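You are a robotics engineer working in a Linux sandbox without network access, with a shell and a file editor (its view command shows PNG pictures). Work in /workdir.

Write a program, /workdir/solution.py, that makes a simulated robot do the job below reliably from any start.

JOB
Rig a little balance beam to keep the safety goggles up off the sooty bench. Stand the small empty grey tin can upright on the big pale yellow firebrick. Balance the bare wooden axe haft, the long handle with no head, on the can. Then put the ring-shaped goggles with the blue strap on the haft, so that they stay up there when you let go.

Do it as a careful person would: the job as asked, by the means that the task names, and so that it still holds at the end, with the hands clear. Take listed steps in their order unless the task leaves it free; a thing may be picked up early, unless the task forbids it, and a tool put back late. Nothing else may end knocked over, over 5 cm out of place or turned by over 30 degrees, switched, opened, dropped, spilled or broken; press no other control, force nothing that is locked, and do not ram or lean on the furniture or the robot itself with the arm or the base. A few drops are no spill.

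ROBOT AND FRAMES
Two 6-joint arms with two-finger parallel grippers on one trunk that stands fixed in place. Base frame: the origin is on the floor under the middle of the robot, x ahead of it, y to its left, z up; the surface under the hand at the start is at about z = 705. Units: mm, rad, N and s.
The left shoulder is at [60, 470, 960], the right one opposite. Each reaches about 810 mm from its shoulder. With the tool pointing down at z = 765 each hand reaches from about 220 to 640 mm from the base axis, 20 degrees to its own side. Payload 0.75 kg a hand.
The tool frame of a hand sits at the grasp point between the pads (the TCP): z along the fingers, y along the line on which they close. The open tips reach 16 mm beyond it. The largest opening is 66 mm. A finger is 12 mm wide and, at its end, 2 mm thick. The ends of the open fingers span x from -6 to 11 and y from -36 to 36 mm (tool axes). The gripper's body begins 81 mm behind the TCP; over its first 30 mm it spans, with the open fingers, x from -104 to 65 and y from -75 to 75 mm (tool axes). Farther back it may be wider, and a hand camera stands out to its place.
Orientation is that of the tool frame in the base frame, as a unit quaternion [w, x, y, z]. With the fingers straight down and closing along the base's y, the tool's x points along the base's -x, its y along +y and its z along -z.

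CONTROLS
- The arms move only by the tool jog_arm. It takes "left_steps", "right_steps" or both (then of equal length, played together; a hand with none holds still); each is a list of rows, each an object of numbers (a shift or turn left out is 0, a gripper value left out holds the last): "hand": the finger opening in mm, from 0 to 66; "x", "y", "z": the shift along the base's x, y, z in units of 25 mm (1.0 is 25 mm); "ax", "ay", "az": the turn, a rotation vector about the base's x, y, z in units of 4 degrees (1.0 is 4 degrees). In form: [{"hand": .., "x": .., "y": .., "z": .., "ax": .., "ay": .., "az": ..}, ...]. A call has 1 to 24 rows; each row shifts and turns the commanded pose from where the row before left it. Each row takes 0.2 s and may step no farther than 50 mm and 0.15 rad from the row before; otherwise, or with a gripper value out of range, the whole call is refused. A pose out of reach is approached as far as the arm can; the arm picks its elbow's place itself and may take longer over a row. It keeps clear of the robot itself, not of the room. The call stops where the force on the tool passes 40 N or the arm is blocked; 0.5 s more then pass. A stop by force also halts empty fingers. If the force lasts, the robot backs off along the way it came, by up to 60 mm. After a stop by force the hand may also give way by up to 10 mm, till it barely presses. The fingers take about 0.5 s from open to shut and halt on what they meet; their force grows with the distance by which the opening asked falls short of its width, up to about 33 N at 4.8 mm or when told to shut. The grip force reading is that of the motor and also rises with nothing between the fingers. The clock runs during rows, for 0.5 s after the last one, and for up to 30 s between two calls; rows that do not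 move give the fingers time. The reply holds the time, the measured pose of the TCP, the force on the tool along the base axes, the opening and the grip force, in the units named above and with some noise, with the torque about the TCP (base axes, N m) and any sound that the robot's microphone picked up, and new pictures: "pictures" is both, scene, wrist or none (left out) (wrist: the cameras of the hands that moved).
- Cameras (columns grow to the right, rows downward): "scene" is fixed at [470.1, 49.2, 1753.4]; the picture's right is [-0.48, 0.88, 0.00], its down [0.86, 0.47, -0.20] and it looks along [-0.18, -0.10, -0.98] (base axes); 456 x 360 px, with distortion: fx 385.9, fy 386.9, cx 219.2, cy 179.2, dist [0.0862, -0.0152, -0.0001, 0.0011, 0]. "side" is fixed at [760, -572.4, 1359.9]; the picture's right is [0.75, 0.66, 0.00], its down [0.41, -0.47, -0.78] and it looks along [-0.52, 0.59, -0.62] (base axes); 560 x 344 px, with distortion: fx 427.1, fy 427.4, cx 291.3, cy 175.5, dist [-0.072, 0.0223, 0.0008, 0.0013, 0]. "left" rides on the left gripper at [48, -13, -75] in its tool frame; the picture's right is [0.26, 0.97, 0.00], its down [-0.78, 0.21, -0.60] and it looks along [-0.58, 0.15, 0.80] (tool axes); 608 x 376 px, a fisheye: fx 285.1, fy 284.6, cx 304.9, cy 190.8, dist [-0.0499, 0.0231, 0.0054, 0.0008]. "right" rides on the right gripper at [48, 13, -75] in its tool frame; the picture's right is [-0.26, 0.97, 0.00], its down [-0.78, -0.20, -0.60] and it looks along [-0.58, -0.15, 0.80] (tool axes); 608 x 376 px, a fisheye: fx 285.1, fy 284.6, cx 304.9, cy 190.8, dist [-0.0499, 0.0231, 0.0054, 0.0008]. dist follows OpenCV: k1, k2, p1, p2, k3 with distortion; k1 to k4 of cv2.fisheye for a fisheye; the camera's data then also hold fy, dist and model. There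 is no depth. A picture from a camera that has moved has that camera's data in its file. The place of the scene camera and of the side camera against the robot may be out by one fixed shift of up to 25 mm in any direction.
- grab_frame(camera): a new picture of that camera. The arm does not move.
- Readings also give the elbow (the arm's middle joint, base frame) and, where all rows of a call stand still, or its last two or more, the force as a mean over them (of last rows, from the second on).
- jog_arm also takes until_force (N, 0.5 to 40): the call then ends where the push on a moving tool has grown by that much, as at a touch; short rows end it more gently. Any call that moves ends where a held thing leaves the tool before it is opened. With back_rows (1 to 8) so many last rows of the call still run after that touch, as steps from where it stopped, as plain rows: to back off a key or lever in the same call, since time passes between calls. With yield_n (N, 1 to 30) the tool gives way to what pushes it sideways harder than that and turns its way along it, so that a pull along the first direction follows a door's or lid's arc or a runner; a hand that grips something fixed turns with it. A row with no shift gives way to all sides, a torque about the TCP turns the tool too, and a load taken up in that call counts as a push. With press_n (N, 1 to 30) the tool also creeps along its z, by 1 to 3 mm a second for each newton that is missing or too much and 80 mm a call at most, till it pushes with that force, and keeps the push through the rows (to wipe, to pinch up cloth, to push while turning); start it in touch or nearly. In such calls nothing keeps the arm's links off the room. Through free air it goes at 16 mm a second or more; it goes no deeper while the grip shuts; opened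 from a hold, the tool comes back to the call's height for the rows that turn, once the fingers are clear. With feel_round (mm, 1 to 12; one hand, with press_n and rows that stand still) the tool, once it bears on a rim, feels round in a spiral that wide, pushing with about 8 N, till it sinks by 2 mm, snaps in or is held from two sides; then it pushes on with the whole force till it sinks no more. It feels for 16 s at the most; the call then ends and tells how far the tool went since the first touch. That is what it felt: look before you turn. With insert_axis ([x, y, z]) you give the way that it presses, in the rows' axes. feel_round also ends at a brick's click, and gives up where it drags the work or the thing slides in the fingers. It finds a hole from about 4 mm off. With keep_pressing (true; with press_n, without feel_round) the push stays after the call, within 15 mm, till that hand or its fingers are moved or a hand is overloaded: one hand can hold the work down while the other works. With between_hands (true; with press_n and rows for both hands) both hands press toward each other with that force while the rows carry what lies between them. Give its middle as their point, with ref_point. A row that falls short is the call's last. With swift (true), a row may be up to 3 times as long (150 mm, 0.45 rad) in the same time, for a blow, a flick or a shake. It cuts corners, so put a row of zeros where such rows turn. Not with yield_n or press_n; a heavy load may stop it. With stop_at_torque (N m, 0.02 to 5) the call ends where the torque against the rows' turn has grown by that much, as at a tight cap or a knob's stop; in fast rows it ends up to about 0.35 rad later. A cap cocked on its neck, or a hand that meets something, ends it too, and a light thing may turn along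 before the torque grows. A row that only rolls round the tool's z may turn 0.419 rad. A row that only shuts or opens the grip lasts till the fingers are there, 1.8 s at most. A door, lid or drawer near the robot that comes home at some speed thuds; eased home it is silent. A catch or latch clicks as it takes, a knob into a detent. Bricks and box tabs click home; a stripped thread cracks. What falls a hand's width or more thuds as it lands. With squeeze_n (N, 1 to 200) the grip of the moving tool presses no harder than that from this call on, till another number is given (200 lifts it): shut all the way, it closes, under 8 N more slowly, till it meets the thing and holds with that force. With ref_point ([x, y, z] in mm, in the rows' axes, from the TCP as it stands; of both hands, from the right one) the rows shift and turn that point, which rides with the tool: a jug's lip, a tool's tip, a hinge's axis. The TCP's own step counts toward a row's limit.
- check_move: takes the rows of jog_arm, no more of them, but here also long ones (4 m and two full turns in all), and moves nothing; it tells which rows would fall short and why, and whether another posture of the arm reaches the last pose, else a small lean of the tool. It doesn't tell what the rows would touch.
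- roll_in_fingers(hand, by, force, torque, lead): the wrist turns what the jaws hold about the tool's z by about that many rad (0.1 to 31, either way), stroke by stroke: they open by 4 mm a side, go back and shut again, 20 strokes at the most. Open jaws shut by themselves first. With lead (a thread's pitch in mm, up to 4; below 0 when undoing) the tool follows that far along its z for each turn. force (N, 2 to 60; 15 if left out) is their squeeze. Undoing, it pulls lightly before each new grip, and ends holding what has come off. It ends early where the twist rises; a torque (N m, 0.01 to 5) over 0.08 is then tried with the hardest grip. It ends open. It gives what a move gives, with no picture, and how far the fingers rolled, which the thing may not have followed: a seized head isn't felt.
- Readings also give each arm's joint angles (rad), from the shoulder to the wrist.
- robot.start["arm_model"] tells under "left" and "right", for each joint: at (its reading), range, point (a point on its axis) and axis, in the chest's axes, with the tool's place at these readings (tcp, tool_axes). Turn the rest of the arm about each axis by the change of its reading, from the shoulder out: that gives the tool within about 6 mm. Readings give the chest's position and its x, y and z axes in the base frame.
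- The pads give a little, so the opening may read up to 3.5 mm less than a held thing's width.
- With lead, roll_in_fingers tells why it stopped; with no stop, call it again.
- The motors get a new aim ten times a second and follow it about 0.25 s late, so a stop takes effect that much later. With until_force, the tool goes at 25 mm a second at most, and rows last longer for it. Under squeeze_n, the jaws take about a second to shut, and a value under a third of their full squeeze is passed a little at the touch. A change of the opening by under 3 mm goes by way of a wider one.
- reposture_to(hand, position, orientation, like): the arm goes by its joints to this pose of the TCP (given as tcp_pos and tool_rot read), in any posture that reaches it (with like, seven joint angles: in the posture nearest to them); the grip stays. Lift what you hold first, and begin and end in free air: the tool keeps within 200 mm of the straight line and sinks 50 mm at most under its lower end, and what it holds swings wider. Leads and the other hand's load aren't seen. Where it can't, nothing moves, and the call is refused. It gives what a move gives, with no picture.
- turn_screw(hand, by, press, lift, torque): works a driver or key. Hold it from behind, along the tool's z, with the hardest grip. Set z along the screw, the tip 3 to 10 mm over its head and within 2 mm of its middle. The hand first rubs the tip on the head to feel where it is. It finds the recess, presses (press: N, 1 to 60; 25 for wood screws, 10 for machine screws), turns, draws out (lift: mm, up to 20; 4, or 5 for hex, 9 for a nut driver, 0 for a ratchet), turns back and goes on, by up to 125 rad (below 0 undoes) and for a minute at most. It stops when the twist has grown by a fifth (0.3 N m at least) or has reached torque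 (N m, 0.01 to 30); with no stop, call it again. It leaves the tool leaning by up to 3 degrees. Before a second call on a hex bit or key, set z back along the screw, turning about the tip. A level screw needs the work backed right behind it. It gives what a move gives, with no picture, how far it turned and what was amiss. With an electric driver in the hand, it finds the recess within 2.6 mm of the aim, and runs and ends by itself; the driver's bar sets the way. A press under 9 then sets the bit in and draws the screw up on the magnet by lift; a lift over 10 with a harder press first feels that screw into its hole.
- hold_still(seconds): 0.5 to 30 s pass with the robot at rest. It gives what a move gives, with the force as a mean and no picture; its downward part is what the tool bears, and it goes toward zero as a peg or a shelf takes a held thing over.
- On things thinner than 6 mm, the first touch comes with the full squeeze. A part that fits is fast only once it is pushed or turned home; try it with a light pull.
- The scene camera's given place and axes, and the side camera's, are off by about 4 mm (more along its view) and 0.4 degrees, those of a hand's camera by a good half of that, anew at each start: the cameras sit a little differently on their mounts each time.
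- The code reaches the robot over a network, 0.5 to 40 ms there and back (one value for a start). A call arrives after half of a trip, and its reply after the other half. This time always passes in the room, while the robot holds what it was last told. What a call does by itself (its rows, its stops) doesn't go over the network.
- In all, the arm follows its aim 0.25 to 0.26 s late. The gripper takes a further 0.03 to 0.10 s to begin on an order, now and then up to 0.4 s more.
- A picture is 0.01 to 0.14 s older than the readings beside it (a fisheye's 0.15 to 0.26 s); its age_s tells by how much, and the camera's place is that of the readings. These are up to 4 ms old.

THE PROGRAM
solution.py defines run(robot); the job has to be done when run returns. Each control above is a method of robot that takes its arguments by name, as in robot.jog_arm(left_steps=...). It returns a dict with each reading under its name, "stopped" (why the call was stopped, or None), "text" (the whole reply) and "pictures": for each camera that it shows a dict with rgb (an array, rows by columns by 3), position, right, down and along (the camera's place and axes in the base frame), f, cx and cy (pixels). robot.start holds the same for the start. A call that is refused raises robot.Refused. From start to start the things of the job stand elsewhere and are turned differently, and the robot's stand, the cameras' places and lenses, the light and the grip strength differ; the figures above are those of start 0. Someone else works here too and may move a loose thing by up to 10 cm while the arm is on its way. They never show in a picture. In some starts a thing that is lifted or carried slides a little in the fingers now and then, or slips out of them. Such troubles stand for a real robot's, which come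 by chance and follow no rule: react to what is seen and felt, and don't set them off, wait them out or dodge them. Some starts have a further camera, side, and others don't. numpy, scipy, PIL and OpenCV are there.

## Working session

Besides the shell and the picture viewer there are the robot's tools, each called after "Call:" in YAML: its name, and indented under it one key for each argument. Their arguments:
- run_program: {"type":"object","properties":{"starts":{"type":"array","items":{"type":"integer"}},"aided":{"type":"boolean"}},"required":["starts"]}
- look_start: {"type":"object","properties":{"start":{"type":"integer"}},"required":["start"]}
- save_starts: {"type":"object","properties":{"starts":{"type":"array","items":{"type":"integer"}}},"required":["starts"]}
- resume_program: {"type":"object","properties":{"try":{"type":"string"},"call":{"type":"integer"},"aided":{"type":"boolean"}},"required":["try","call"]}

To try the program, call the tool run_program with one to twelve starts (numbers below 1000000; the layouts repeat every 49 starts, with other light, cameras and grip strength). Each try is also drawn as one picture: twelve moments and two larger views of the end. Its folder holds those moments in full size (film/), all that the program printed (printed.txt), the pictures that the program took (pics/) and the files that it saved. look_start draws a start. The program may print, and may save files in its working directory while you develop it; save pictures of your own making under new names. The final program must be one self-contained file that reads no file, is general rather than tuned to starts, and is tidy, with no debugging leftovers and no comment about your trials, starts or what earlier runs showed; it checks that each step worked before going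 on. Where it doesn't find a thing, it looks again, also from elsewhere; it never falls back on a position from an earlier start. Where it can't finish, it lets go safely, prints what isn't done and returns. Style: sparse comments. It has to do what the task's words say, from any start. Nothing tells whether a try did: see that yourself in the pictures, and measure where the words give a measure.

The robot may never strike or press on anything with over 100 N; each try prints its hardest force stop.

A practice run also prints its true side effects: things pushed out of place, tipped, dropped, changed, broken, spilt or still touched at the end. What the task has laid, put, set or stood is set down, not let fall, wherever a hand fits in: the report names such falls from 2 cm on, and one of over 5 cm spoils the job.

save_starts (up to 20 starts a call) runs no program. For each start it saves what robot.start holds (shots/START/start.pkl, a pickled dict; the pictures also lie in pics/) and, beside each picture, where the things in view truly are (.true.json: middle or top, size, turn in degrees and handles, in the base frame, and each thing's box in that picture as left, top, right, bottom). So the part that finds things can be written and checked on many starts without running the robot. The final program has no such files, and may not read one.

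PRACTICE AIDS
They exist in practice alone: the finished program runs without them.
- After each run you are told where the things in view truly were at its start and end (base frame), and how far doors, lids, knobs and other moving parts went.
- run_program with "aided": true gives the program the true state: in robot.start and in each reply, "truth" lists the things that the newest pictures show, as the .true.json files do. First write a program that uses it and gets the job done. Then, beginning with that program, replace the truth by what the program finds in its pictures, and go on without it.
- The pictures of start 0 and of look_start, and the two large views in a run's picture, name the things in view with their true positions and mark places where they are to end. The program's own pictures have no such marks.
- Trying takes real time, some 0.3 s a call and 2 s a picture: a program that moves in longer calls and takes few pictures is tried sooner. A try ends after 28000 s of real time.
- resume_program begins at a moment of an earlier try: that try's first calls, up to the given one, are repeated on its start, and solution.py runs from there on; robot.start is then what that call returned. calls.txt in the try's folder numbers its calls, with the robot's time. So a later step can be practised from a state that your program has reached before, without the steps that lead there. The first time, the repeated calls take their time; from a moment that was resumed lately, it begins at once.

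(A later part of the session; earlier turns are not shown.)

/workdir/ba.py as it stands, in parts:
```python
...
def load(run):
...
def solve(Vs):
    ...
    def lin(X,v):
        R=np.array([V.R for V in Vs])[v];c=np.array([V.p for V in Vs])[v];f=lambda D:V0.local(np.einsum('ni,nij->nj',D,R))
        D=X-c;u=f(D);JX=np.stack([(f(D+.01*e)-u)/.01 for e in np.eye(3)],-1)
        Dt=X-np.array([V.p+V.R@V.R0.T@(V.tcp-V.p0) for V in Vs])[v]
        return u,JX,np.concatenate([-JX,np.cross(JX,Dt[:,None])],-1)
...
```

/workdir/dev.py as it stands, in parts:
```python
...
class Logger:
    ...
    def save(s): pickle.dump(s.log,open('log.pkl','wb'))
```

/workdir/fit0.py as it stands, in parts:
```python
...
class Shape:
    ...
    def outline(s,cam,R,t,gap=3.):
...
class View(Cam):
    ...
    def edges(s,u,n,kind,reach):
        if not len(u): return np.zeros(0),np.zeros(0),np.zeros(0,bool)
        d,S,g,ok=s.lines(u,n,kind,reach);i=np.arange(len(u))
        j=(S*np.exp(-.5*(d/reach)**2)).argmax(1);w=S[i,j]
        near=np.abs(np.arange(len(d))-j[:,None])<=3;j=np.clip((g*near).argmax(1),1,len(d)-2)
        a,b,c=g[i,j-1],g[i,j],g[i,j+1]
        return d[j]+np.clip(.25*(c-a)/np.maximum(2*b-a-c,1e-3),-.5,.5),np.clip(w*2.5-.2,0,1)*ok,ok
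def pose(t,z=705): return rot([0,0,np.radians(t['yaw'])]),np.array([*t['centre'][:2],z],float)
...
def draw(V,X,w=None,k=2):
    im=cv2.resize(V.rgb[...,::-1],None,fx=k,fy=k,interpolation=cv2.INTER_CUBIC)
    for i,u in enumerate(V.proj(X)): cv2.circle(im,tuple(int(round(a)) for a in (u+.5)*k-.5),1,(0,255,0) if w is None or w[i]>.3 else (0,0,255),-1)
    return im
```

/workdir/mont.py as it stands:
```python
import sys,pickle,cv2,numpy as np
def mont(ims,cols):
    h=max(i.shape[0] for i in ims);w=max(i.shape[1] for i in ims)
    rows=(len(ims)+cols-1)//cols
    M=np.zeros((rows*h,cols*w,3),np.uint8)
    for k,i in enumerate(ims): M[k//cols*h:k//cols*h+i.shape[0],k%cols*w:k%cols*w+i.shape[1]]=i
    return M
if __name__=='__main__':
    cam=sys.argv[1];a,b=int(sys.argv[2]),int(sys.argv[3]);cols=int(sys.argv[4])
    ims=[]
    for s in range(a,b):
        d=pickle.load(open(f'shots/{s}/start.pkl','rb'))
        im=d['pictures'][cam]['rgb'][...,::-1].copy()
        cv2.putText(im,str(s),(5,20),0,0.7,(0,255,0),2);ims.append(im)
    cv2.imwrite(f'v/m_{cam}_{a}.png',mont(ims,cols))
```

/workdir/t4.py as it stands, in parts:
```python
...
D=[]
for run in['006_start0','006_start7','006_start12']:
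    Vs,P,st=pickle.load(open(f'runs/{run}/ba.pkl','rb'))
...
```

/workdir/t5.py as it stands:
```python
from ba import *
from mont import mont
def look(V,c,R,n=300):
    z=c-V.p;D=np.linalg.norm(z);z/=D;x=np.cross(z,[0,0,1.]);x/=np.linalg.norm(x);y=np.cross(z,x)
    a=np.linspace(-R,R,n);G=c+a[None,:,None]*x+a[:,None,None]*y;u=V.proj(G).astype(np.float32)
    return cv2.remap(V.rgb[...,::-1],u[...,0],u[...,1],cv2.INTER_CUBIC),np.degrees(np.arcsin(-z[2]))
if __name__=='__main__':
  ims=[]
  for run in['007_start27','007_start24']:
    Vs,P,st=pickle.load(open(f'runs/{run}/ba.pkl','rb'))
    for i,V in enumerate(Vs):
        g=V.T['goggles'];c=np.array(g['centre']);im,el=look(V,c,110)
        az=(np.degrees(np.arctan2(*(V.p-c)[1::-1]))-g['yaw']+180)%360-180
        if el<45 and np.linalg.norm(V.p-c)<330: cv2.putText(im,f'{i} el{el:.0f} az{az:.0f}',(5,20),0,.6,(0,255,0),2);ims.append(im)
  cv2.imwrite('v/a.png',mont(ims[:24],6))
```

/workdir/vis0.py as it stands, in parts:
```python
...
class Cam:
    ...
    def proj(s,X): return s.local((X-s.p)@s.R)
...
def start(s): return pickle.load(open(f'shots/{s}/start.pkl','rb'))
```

View /workdir/v/a.png

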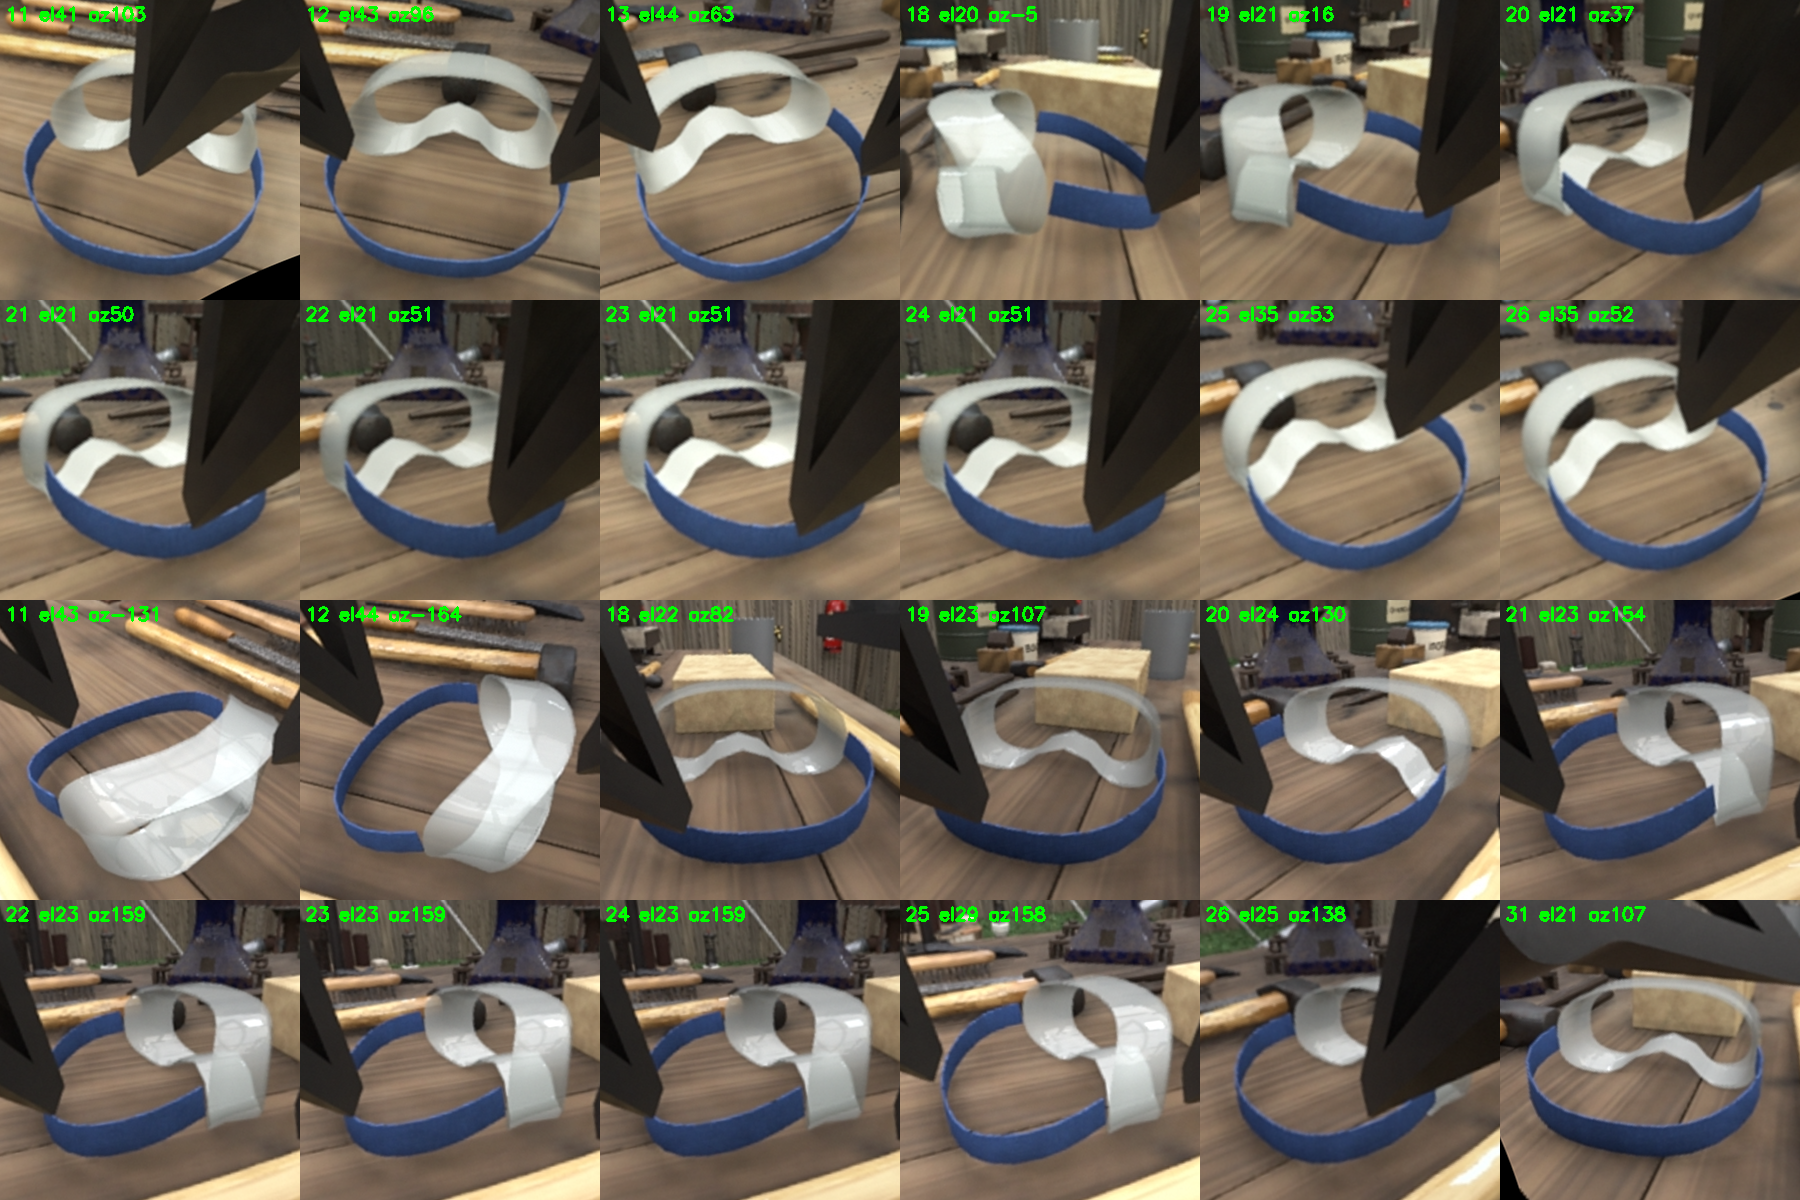

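```bash
cd /workdir && cat > t6.py <<'E'
from ba import *
from t5 import look
from mont import mont
from scipy.interpolate import CubicSpline
def loop(C,k=2):
    F=np.vstack([C,C[-2:0:-1]*[-1,1,1],C[:1]]);n=len(F)-1
    return CubicSpline(np.arange(n+1),F,bc_type='periodic')(np.arange(0,n,1/k))
def arc(C,k=3):
    F=np.vstack([C,C[-2::-1]*[-1,1,1]]);n=len(F)-1
    return CubicSpline(np.arange(n+1),F)(np.linspace(0,n,n*k+1))
def grids(p):
    A=p[:36].reshape(12,3).copy();B=p[36:72].reshape(12,3).copy();S=p[72:].reshape(6,4).copy()
    A[[0,-1],0]=0;B[[0,-1],0]=0;S[-1,0]=0
    a,b=loop(A),loop(B)
    return [(np.array([a,(a+b)/2,b]),2,True),(np.array([arc(S[:,:3]),arc(S[:,[0,1,3]])]),3,False)]
def verts(p): return np.vstack([g.reshape(-1,3) for g,_,_ in grids(p)])
if __name__=='__main__':
    xz=np.array([(0,75),(25,75),(50,72),(68,63),(77,48),(77,32),(71,15),(58,3),(42,1),(26,8),(13,19),(0,25)],float)
    A=np.c_[xz[:,0],-79+.0055*xz[:,0]**2,xz[:,1]];B=A+[0,35,0]
    S=np.array([[79,-10,27,47],[81,15,27,47],[73,42,27,47],[55,63,27,47],[29,75,27,47],[0,79,27,47]],float)
    p0=np.r_[A.ravel(),B.ravel(),S.ravel()];p=p0.copy()
    Bm=np.stack([verts(e) for e in np.eye(len(p))],-1)
    views=[];groups={}
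    for run in['007_start27','007_start24','005_start14','006_start0','006_start7','006_start12']:
        Vs,P,st=pickle.load(open(f'runs/{run}/ba.pkl','rb'))
        for V in Vs:
            g=V.T['goggles'];c=np.array(g['centre'])
            if V.n>=10 and np.linalg.norm(V.p-c)<380 and (c-V.p)@V.R[:,2]>.6*np.linalg.norm(c-V.p):
                V.g=groups.setdefault((run,tuple(c)),len(groups));V.pose=pose(g);V.dx=np.zeros(6);views.append(V)
    print(len(views),len(groups))
    n=len(p);G=np.zeros((len(groups),4))
    def curv(k,m,off):
        D=np.diff(np.eye(k),2,axis=0);M=np.zeros((len(D)*m,n));M[:,off:off+k*m]=np.kron(D,np.eye(m));return M
    Sm=np.vstack([curv(12,3,0),curv(12,3,36),curv(6,4,72)])
    for it,reach in enumerate([14,12,10,8,8,6,6,5,4,4,3,3,3,3]):
        sh=Shape(grids(p));N=n+4*len(G)+6*len(views);H=np.zeros((N,N));g=np.zeros(N);rs=[]
        for iv,V in enumerate(views):
            R,t=V.pose;R=rot([0,0,G[V.g,3]])@R;t=t+G[V.g,:3]
            X,u,nn,k,(e,w)=sh.outline(V,R,t);d,ww,ok=V.edges(u,nn,k,reach)
            W=X@R.T+t;V.X,V.ww=W,ww
            Jx=np.stack([((V.proj(W+.01*a)-u)*nn).sum(1)/.01 for a in np.eye(3)],1)
            Bp=Bm[sh.E[e,0]]*(1-w[...,None])+Bm[sh.E[e,1]]*w[...,None]
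            Jp=np.einsum('ni,nij->nj',Jx@R,Bp);Jg=np.c_[Jx,np.cross(W-t,Jx)[:,2]];Jc=np.c_[-Jx,-np.cross(W-V.p,Jx)]
            ww=ww/np.sqrt(1+(d/(reach/4))**2);A_=np.c_[Jp,Jg,Jc]*ww[:,None];ix=np.r_[:n,n+4*V.g+np.arange(4),n+4*len(G)+6*iv+np.arange(6)]
            H[np.ix_(ix,ix)]+=A_.T@A_;g[ix]+=A_.T@(d*ww);rs.append(np.abs(d[ww>.1]))
            pr=np.array([2.,2,2,500,500,500])**2*(4 if V.n>30 else 1);H[ix[-6:],ix[-6:]]+=pr;g[ix[-6:]]-=pr*V.dx
        H[:n,:n]+=np.eye(n)*.05+Sm.T@Sm*.5;g[:n]-=.05*(p-p0)+.5*Sm.T@Sm@(p-p0)
        ix=n+np.arange(G.size);pr=np.tile([25,25,25,1e5],len(G));H[ix,ix]+=pr;g[ix]-=pr*G.ravel()
        x=np.linalg.solve(H,g);p+=x[:n];G+=x[n:n+G.size].reshape(-1,4)
        for V,dx in zip(views,x[n+G.size:].reshape(-1,6)):V.p=V.p+dx[:3];V.R=rot(dx[3:])@V.R;V.dx+=dx
        print(reach,np.median(np.concatenate(rs)).round(2),end='; ')
    print();print(np.c_[p[:36].reshape(12,3),p[36:72].reshape(12,3)].round(1));print(p[72:].reshape(6,4).round(1));print(G.round(2));v=verts(p);print(v.min(0),v.max(0))
    np.save('gog.npy',p);ims=[]
    for V in views[:56:3]:
        im=draw(V,V.X,V.ww,2);u=V.proj(V.X);c=(u.min(0)+u.max(0));r=np.ptp(u,axis=0).max()*1.1;k=150/r
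        ims.append(cv2.warpAffine(im,np.array([[k,0,150-k*c[0]],[0,k,150-k*c[1]]]),(300,300),flags=cv2.INTER_AREA))
    cv2.imwrite('v/a.png',mont(ims[:18],6))
E
time python3 t6.py
```

```text
125 8
14 3.07; 12 0.63; 10 0.43; 8 0.41; 8 0.4; 6 0.39; 6 0.38; 5 0.38; 4 0.37; 4 0.36; 3 0.36; 3 0.36; 3 0.36; 3 0.35; 
[[ -0.  -80.   74.8   0.8 -39.2  75.5]
 [ 24.1 -77.2  74.4  25.1 -36.1  75.2]
 [ 48.3 -67.7  71.7  49.4 -26.2  72.3]
 [ 65.6 -55.1  64.8  67.9 -14.2  63.7]
 [ 74.4 -47.9  51.8  76.1  -6.8  47.5]
 [ 73.5 -48.4  36.7  76.5  -6.3  30.1]
 [ 68.1 -53.9  19.6  71.  -11.7  13.3]
 [ 56.1 -62.8   7.6  56.2 -22.4   4.1]
 [ 41.9 -70.5   3.4  38.7 -31.1   3.4]
 [ 30.  -75.1   8.9  24.2 -36.4  13.5]
 [ 19.5 -77.9  17.4  11.3 -38.   19.1]
 [  8.2 -80.1  22.9  -1.4 -39.5  21.5]]
[[76.5 -6.2 27.1 47.3]
 [80.8 18.4 22.  42.4]
 [75.7 41.4 14.4 35.4]
 [58.2 62.   6.  26.6]
 [32.4 74.3  1.1 21.1]
 [ 3.2 77.8  0.2 19.6]]
[[ 1.37  0.43  0.66 -0.01]
 [ 0.05  0.95  0.46 -0.01]
 [ 0.34  0.68 -0.92 -0.01]
 [ 0.02  0.06 -0.12 -0.  ]
 [ 0.49 -0.01  0.09 -0.01]
 [ 1.04  0.61 -0.15 -0.01]
 [ 0.14  1.29  0.21 -0.01]
 [ 0.1   0.55 -0.56 -0.01]]
[-80.79183634 -80.12240281   0.1541595 ] [80.79183634 77.82983447 75.47680986]
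real	0m22.951s
user	0m34.823s
sys	0m3.002s
```

View /workdir/v/a.png

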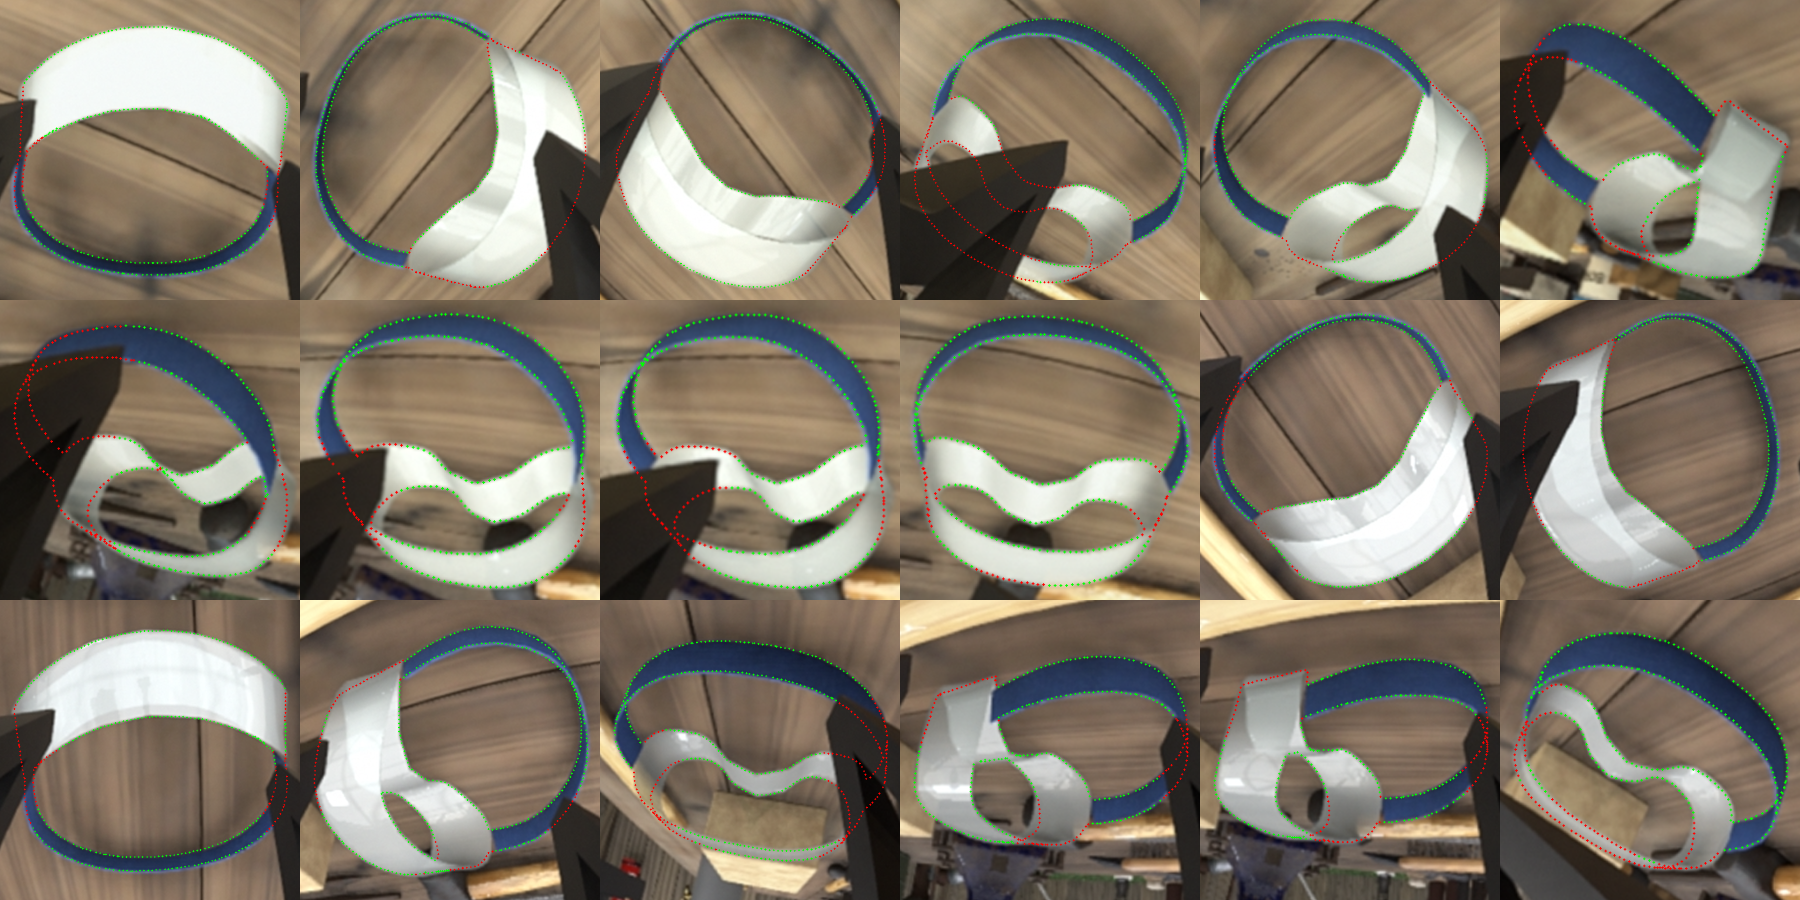

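```bash
cd /workdir && cat > t7.py <<'E'
from ba import *
from t5 import look
from mont import mont
XS=np.array([-230,-200,-170,-150,-120,-80,-40,0,40,80,120,160,190,210,222,230.]);m=len(XS)
def grids(p):
    a=np.linspace(0,2*np.pi,20,endpoint=False);st=p[:4*m].reshape(m,4);xs=XS.copy();xs[0]+=p[-2];xs[-1]+=p[-1]
    st=np.c_[xs,st];st=np.vstack([st[0]*[1,.001,.001,1,1],st,st[-1]*[1,.001,.001,1,1]])
    return [(np.array([np.c_[np.full(20,x),y+w*np.cos(a),z+h*np.sin(a)] for x,w,h,y,z in st]),0,True)]
def verts(p): return np.vstack([g.reshape(-1,3) for g,_,_ in grids(p)])
p0=np.r_[np.tile([16,11,0,11.],m),0,0];p=p0.copy()
Bm=np.stack([verts(p+e)-verts(p) for e in np.eye(len(p))],-1)
views=[];groups={}
for run in['007_start27','007_start24','006_start0','006_start7','006_start12']:
    Vs,P,st=pickle.load(open(f'runs/{run}/ba.pkl','rb'))
    for V in Vs:
        g=V.T['haft'];c=np.array(g['centre'])
        if V.n>=10 and np.linalg.norm(V.p-c)<450 and (c-V.p)@V.R[:,2]>.4*np.linalg.norm(c-V.p):
            V.g=groups.setdefault((run,tuple(c)),len(groups));V.pose=pose(g);V.dx=np.zeros(6);views.append(V)
print(len(views),len(groups))
n=len(p);G=np.zeros((len(groups),4))
Sm=np.zeros(((m-2)*4,n));Sm[:,:4*m]=np.kron(np.diff(np.eye(m),2,axis=0),np.diag([1,1,4,4]))
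for it,reach in enumerate([8,6,5,4,3,3,3]):
    sh=Shape(grids(p));N=n+4*len(G)+6*len(views);H=np.zeros((N,N));g=np.zeros(N);rs=[]
    for iv,V in enumerate(views):
        R,t=V.pose;R=rot([0,0,G[V.g,3]])@R;t=t+G[V.g,:3]
        X,u,nn,k,(e,w)=sh.outline(V,R,t);d,ww,ok=V.edges(u,nn,k,reach)
        W=X@R.T+t;V.X,V.ww=W,ww
        Jx=np.stack([((V.proj(W+.01*a)-u)*nn).sum(1)/.01 for a in np.eye(3)],1)
        Bp=Bm[sh.E[e,0]]*(1-w[...,None])+Bm[sh.E[e,1]]*w[...,None]
        Jp=np.einsum('ni,nij->nj',Jx@R,Bp);Jg=np.c_[Jx,np.cross(W-t,Jx)[:,2]];Jc=np.c_[-Jx,-np.cross(W-V.p,Jx)]
        ww=ww/np.sqrt(1+(d/(reach/4))**2);A_=np.c_[Jp,Jg,Jc]*ww[:,None];ix=np.r_[:n,n+4*V.g+np.arange(4),n+4*len(G)+6*iv+np.arange(6)]
        H[np.ix_(ix,ix)]+=A_.T@A_;g[ix]+=A_.T@(d*ww);rs.append(np.abs(d[ww>.1]))
        pr=np.array([2.,2,2,500,500,500])**2*(4 if V.n>30 else 1);H[ix[-6:],ix[-6:]]+=pr;g[ix[-6:]]-=pr*V.dx
    H[:n,:n]+=np.eye(n)*.05+Sm.T@Sm*.5;g[:n]-=.05*(p-p0)+.5*Sm.T@Sm@(p-p0)
    ix=n+np.arange(G.size);pr=np.tile([25,25,25,1e5],len(G));H[ix,ix]+=pr;g[ix]-=pr*G.ravel()
    x=np.linalg.solve(H,g);p+=x[:n];G+=x[n:n+G.size].reshape(-1,4)
    for V,dx in zip(views,x[n+G.size:].reshape(-1,6)):V.p=V.p+dx[:3];V.R=rot(dx[3:])@V.R;V.dx+=dx
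    print(reach,np.median(np.concatenate(rs)).round(2),end='; ')
print();print(np.c_[XS,p[:4*m].reshape(m,4)].round(1),p[-2:]);print(G.round(2))
vs=sorted(views,key=lambda V:-V.ww.sum())[:4]
cv2.imwrite('v/a.png',mont([draw(V,V.X[::2],V.ww[::2],1) for V in vs],2))
E
time python3 t7.py
```

```text
116 5
8 0.57; 6 0.17; 5 0.17; 4 0.17; 3 0.16; 3 0.16; 3 0.16; 
[[-230.    16.     8.2   -0.    14.8]
 [-200.    17.6    8.    -0.2   14.2]
 [-170.    17.1    8.4   -0.2   13.6]
 [-150.    17.     9.3   -0.1   12.9]
 [-120.    16.3   10.1   -0.    12.3]
 [ -80.    15.8   10.4   -0.2   11.9]
 [ -40.    15.4   10.6    0.    11.8]
 [   0.    15.2   10.7   -0.1   11.8]
 [  40.    15.2   10.7   -0.2   11.8]
 [  80.    15.1   10.5    0.1   11.7]
 [ 120.    15.7   10.2   -0.3   11.8]
 [ 160.    16.5   10.8   -0.1   11.6]
 [ 190.    17.2   10.7   -0.1   11.5]
 [ 210.    17.2   10.5   -0.2   11.6]
 [ 222.    17.1   10.2   -0.3   11.8]
 [ 230.    15.     8.9   -0.2   11.7]] [-0.65641741  0.98895271]
[[-0.19  0.15 -0.12  0.  ]
 [ 0.26 -0.1   0.24  0.  ]
 [-0.11  0.2   0.13  0.  ]
 [-0.05  0.1   0.02 -0.01]
 [ 0.02  0.14 -0.23  0.  ]]
real	0m8.081s
user	0m12.165s
sys	0m1.506s
```

View /workdir/v/a.png

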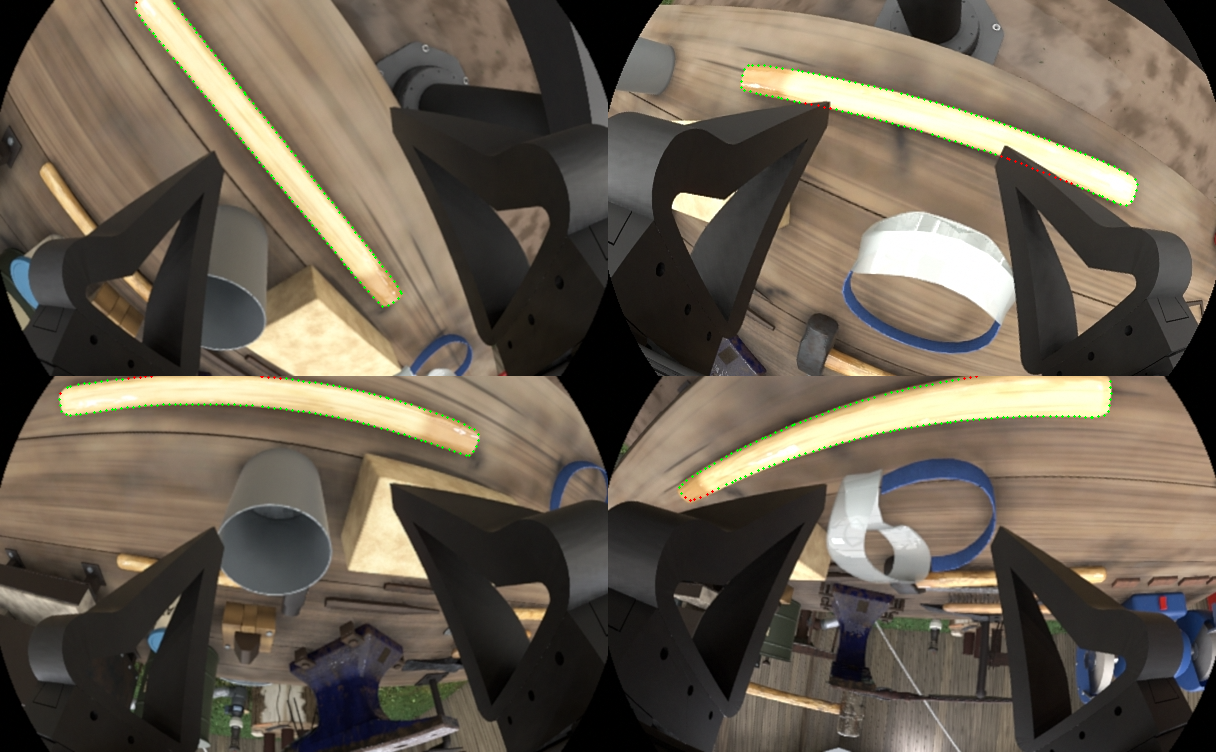

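```bash
cd /workdir && cat > t8.py <<'E'
from ba import *
allP=[]
for run,off in[('006_start0',(0,-50)),('006_start7',(0,0)),('006_start12',(50,-50)),('007_start27',(0,0)),('007_start24',(0,0))]:
    Vs,P,st=pickle.load(open(f'runs/{run}/ba.pkl','rb'))
    for sd in('left','right'):
        r=np.array([V.ref for V in Vs if V.side==sd]);print(run,sd,len(r),'l',r[:,1].mean().round(2),r[:,1].std().round(2),'u',(r[:,2]-r[:,0]).mean().round(2),(r[:,2]-r[:,0]).std().round(3))
    allP.append(P-[*off,0])
P=np.vstack(allP);P=P[P[:,2]>700]
print('      '+' '.join(f'{y:4d}' for y in range(-700,701,70)))
for x in range(100,950,50):
    print(x,' ',' '.join((lambda z:f'{np.sort(z)[-2]:4.0f}' if len(z)>1 else '   .')(P[(abs(P[:,0]-x)<25)&(abs(P[:,1]-y)<35),2]) for y in range(-700,701,70)))
print({tuple(np.round(start(s)['chest position'],0)) for s in range(60)})
print(np.array([start(s)['pictures']['scene']['position'] for s in range(60)]).min(0),np.array([start(s)['pictures']['scene']['position'] for s in range(60)]).max(0))
print(np.array([start(s)[k+'_tcp_pos'] for s in range(60) for k in('left','right')]).min(0),np.array([start(s)[k+'_tcp_pos'] for s in range(60) for k in('left','right')]).max(0))
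E
python3 t8.py; python3 -c "
import pickle,cv2
from mont import mont
ims=[]
for r in ['006_start0','006_start7','006_start12']:
    L=pickle.load(open(f'runs/{r}/log.pkl','rb'))
    o=[o for n,k,o in L if k and n!='note' and k.get('pictures')=='scene'][0];print(o['pictures'].keys())
    ims.append(o['pictures']['scene']['rgb'][...,::-1])
cv2.imwrite('v/a.png',mont(ims,3))"
```

```text
006_start0 left 23 l 5.01 0.04 u -0.34 0.009
006_start0 right 23 l 4.59 0.04 u -0.31 0.006
006_start7 left 23 l 5.04 0.05 u -0.23 0.008
006_start7 right 23 l 5.07 0.03 u -0.29 0.006
006_start12 left 23 l 4.88 0.06 u -0.35 0.01
006_start12 right 23 l 4.92 0.06 u -0.33 0.012
007_start27 left 32 l 4.99 0.06 u -0.36 0.016
007_start27 right 1 l 4.98 0.0 u -0.38 0.0
007_start24 left 32 l 4.9 0.05 u -0.33 0.012
007_start24 right 1 l 4.87 0.0 u -0.37 0.0
      -700 -630 -560 -490 -420 -350 -280 -210 -140  -70    0   70  140  210  280  350  420  490  560  630  700
100      .    .    .  931    .    .    .    .    .    .    .    .    .    .    .    .    .    .    .    .    .
150      .    .    .    .    .    .    .    .    .    .    .    .    .    .    .    .    .    .    .    .    .
200      .    .    .    .    .    .    .    .    .    .    .    .    .    .    .    .    .    .    .    .    .
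250      .    .    .    .    .    .    .    .    .    .    .    .    .    .    .    .    .    .    .    .  702
300      .    .    . 1192  711    .    .    .    .  727  727    .  706  710    .    .  711    .    .  707  728
350      .    .  705  706    .  704  710  714  710  708  766  729  717  740  708  740  718  706    .    .    .
400      .    . 1184  728  717  706    .  706  705  732  734  768  715  779  742  748  708  708  707  706  709
450    708    .  707    .  709  715  711  830  769  770  770  771  770  784  785  760  716  707  717  714  710
500    707    .  707  710    .  705  829  820  828  772    .  773  772  768  770  777  707  710  708  708  708
550      .  706    .  707  705  706  705  712  796  772  707  747  770  766  765  747  710  700  708    .    .
600      .    .    .  703  708    .  710  707  733    .  709  710  727  744  709  709  707  711  702  706  708
650    713    .    .  715  723  725  724  730  736  721  717  721  743  745  733  729  726  731  712  704  707
700    900  746  797  794    .  785  764  758  755  720  726  915  725  736  763  719  719  719  731  716  715
750    811    .    .  946  832  783 1003  782  757  739  904  922  713  723  719  727  726  771  794  718  715
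800      .    .    .  941    .  804  788  991  991  734  913  921  723  737  742  720  738  748  862  746  833
850      . 1090  978    .  795  896  841    .  971  998  993  928  743  727  729  719    .  744  916    .    .
900      .    .    .    .  706  912  908    .  721 1011 1059  939  714  727  730  721    .  717  738    .    .
{(np.float64(0.0), np.float64(0.0), np.float64(960.0))}
[  77.9 -493.8 1680.4] [ 790.7  361.7 2169.5]
[ 269.3 -746.9  961.8] [ 474.6  299.9 1094.8]
dict_keys(['scene'])
dict_keys(['scene'])
dict_keys(['scene'])
```

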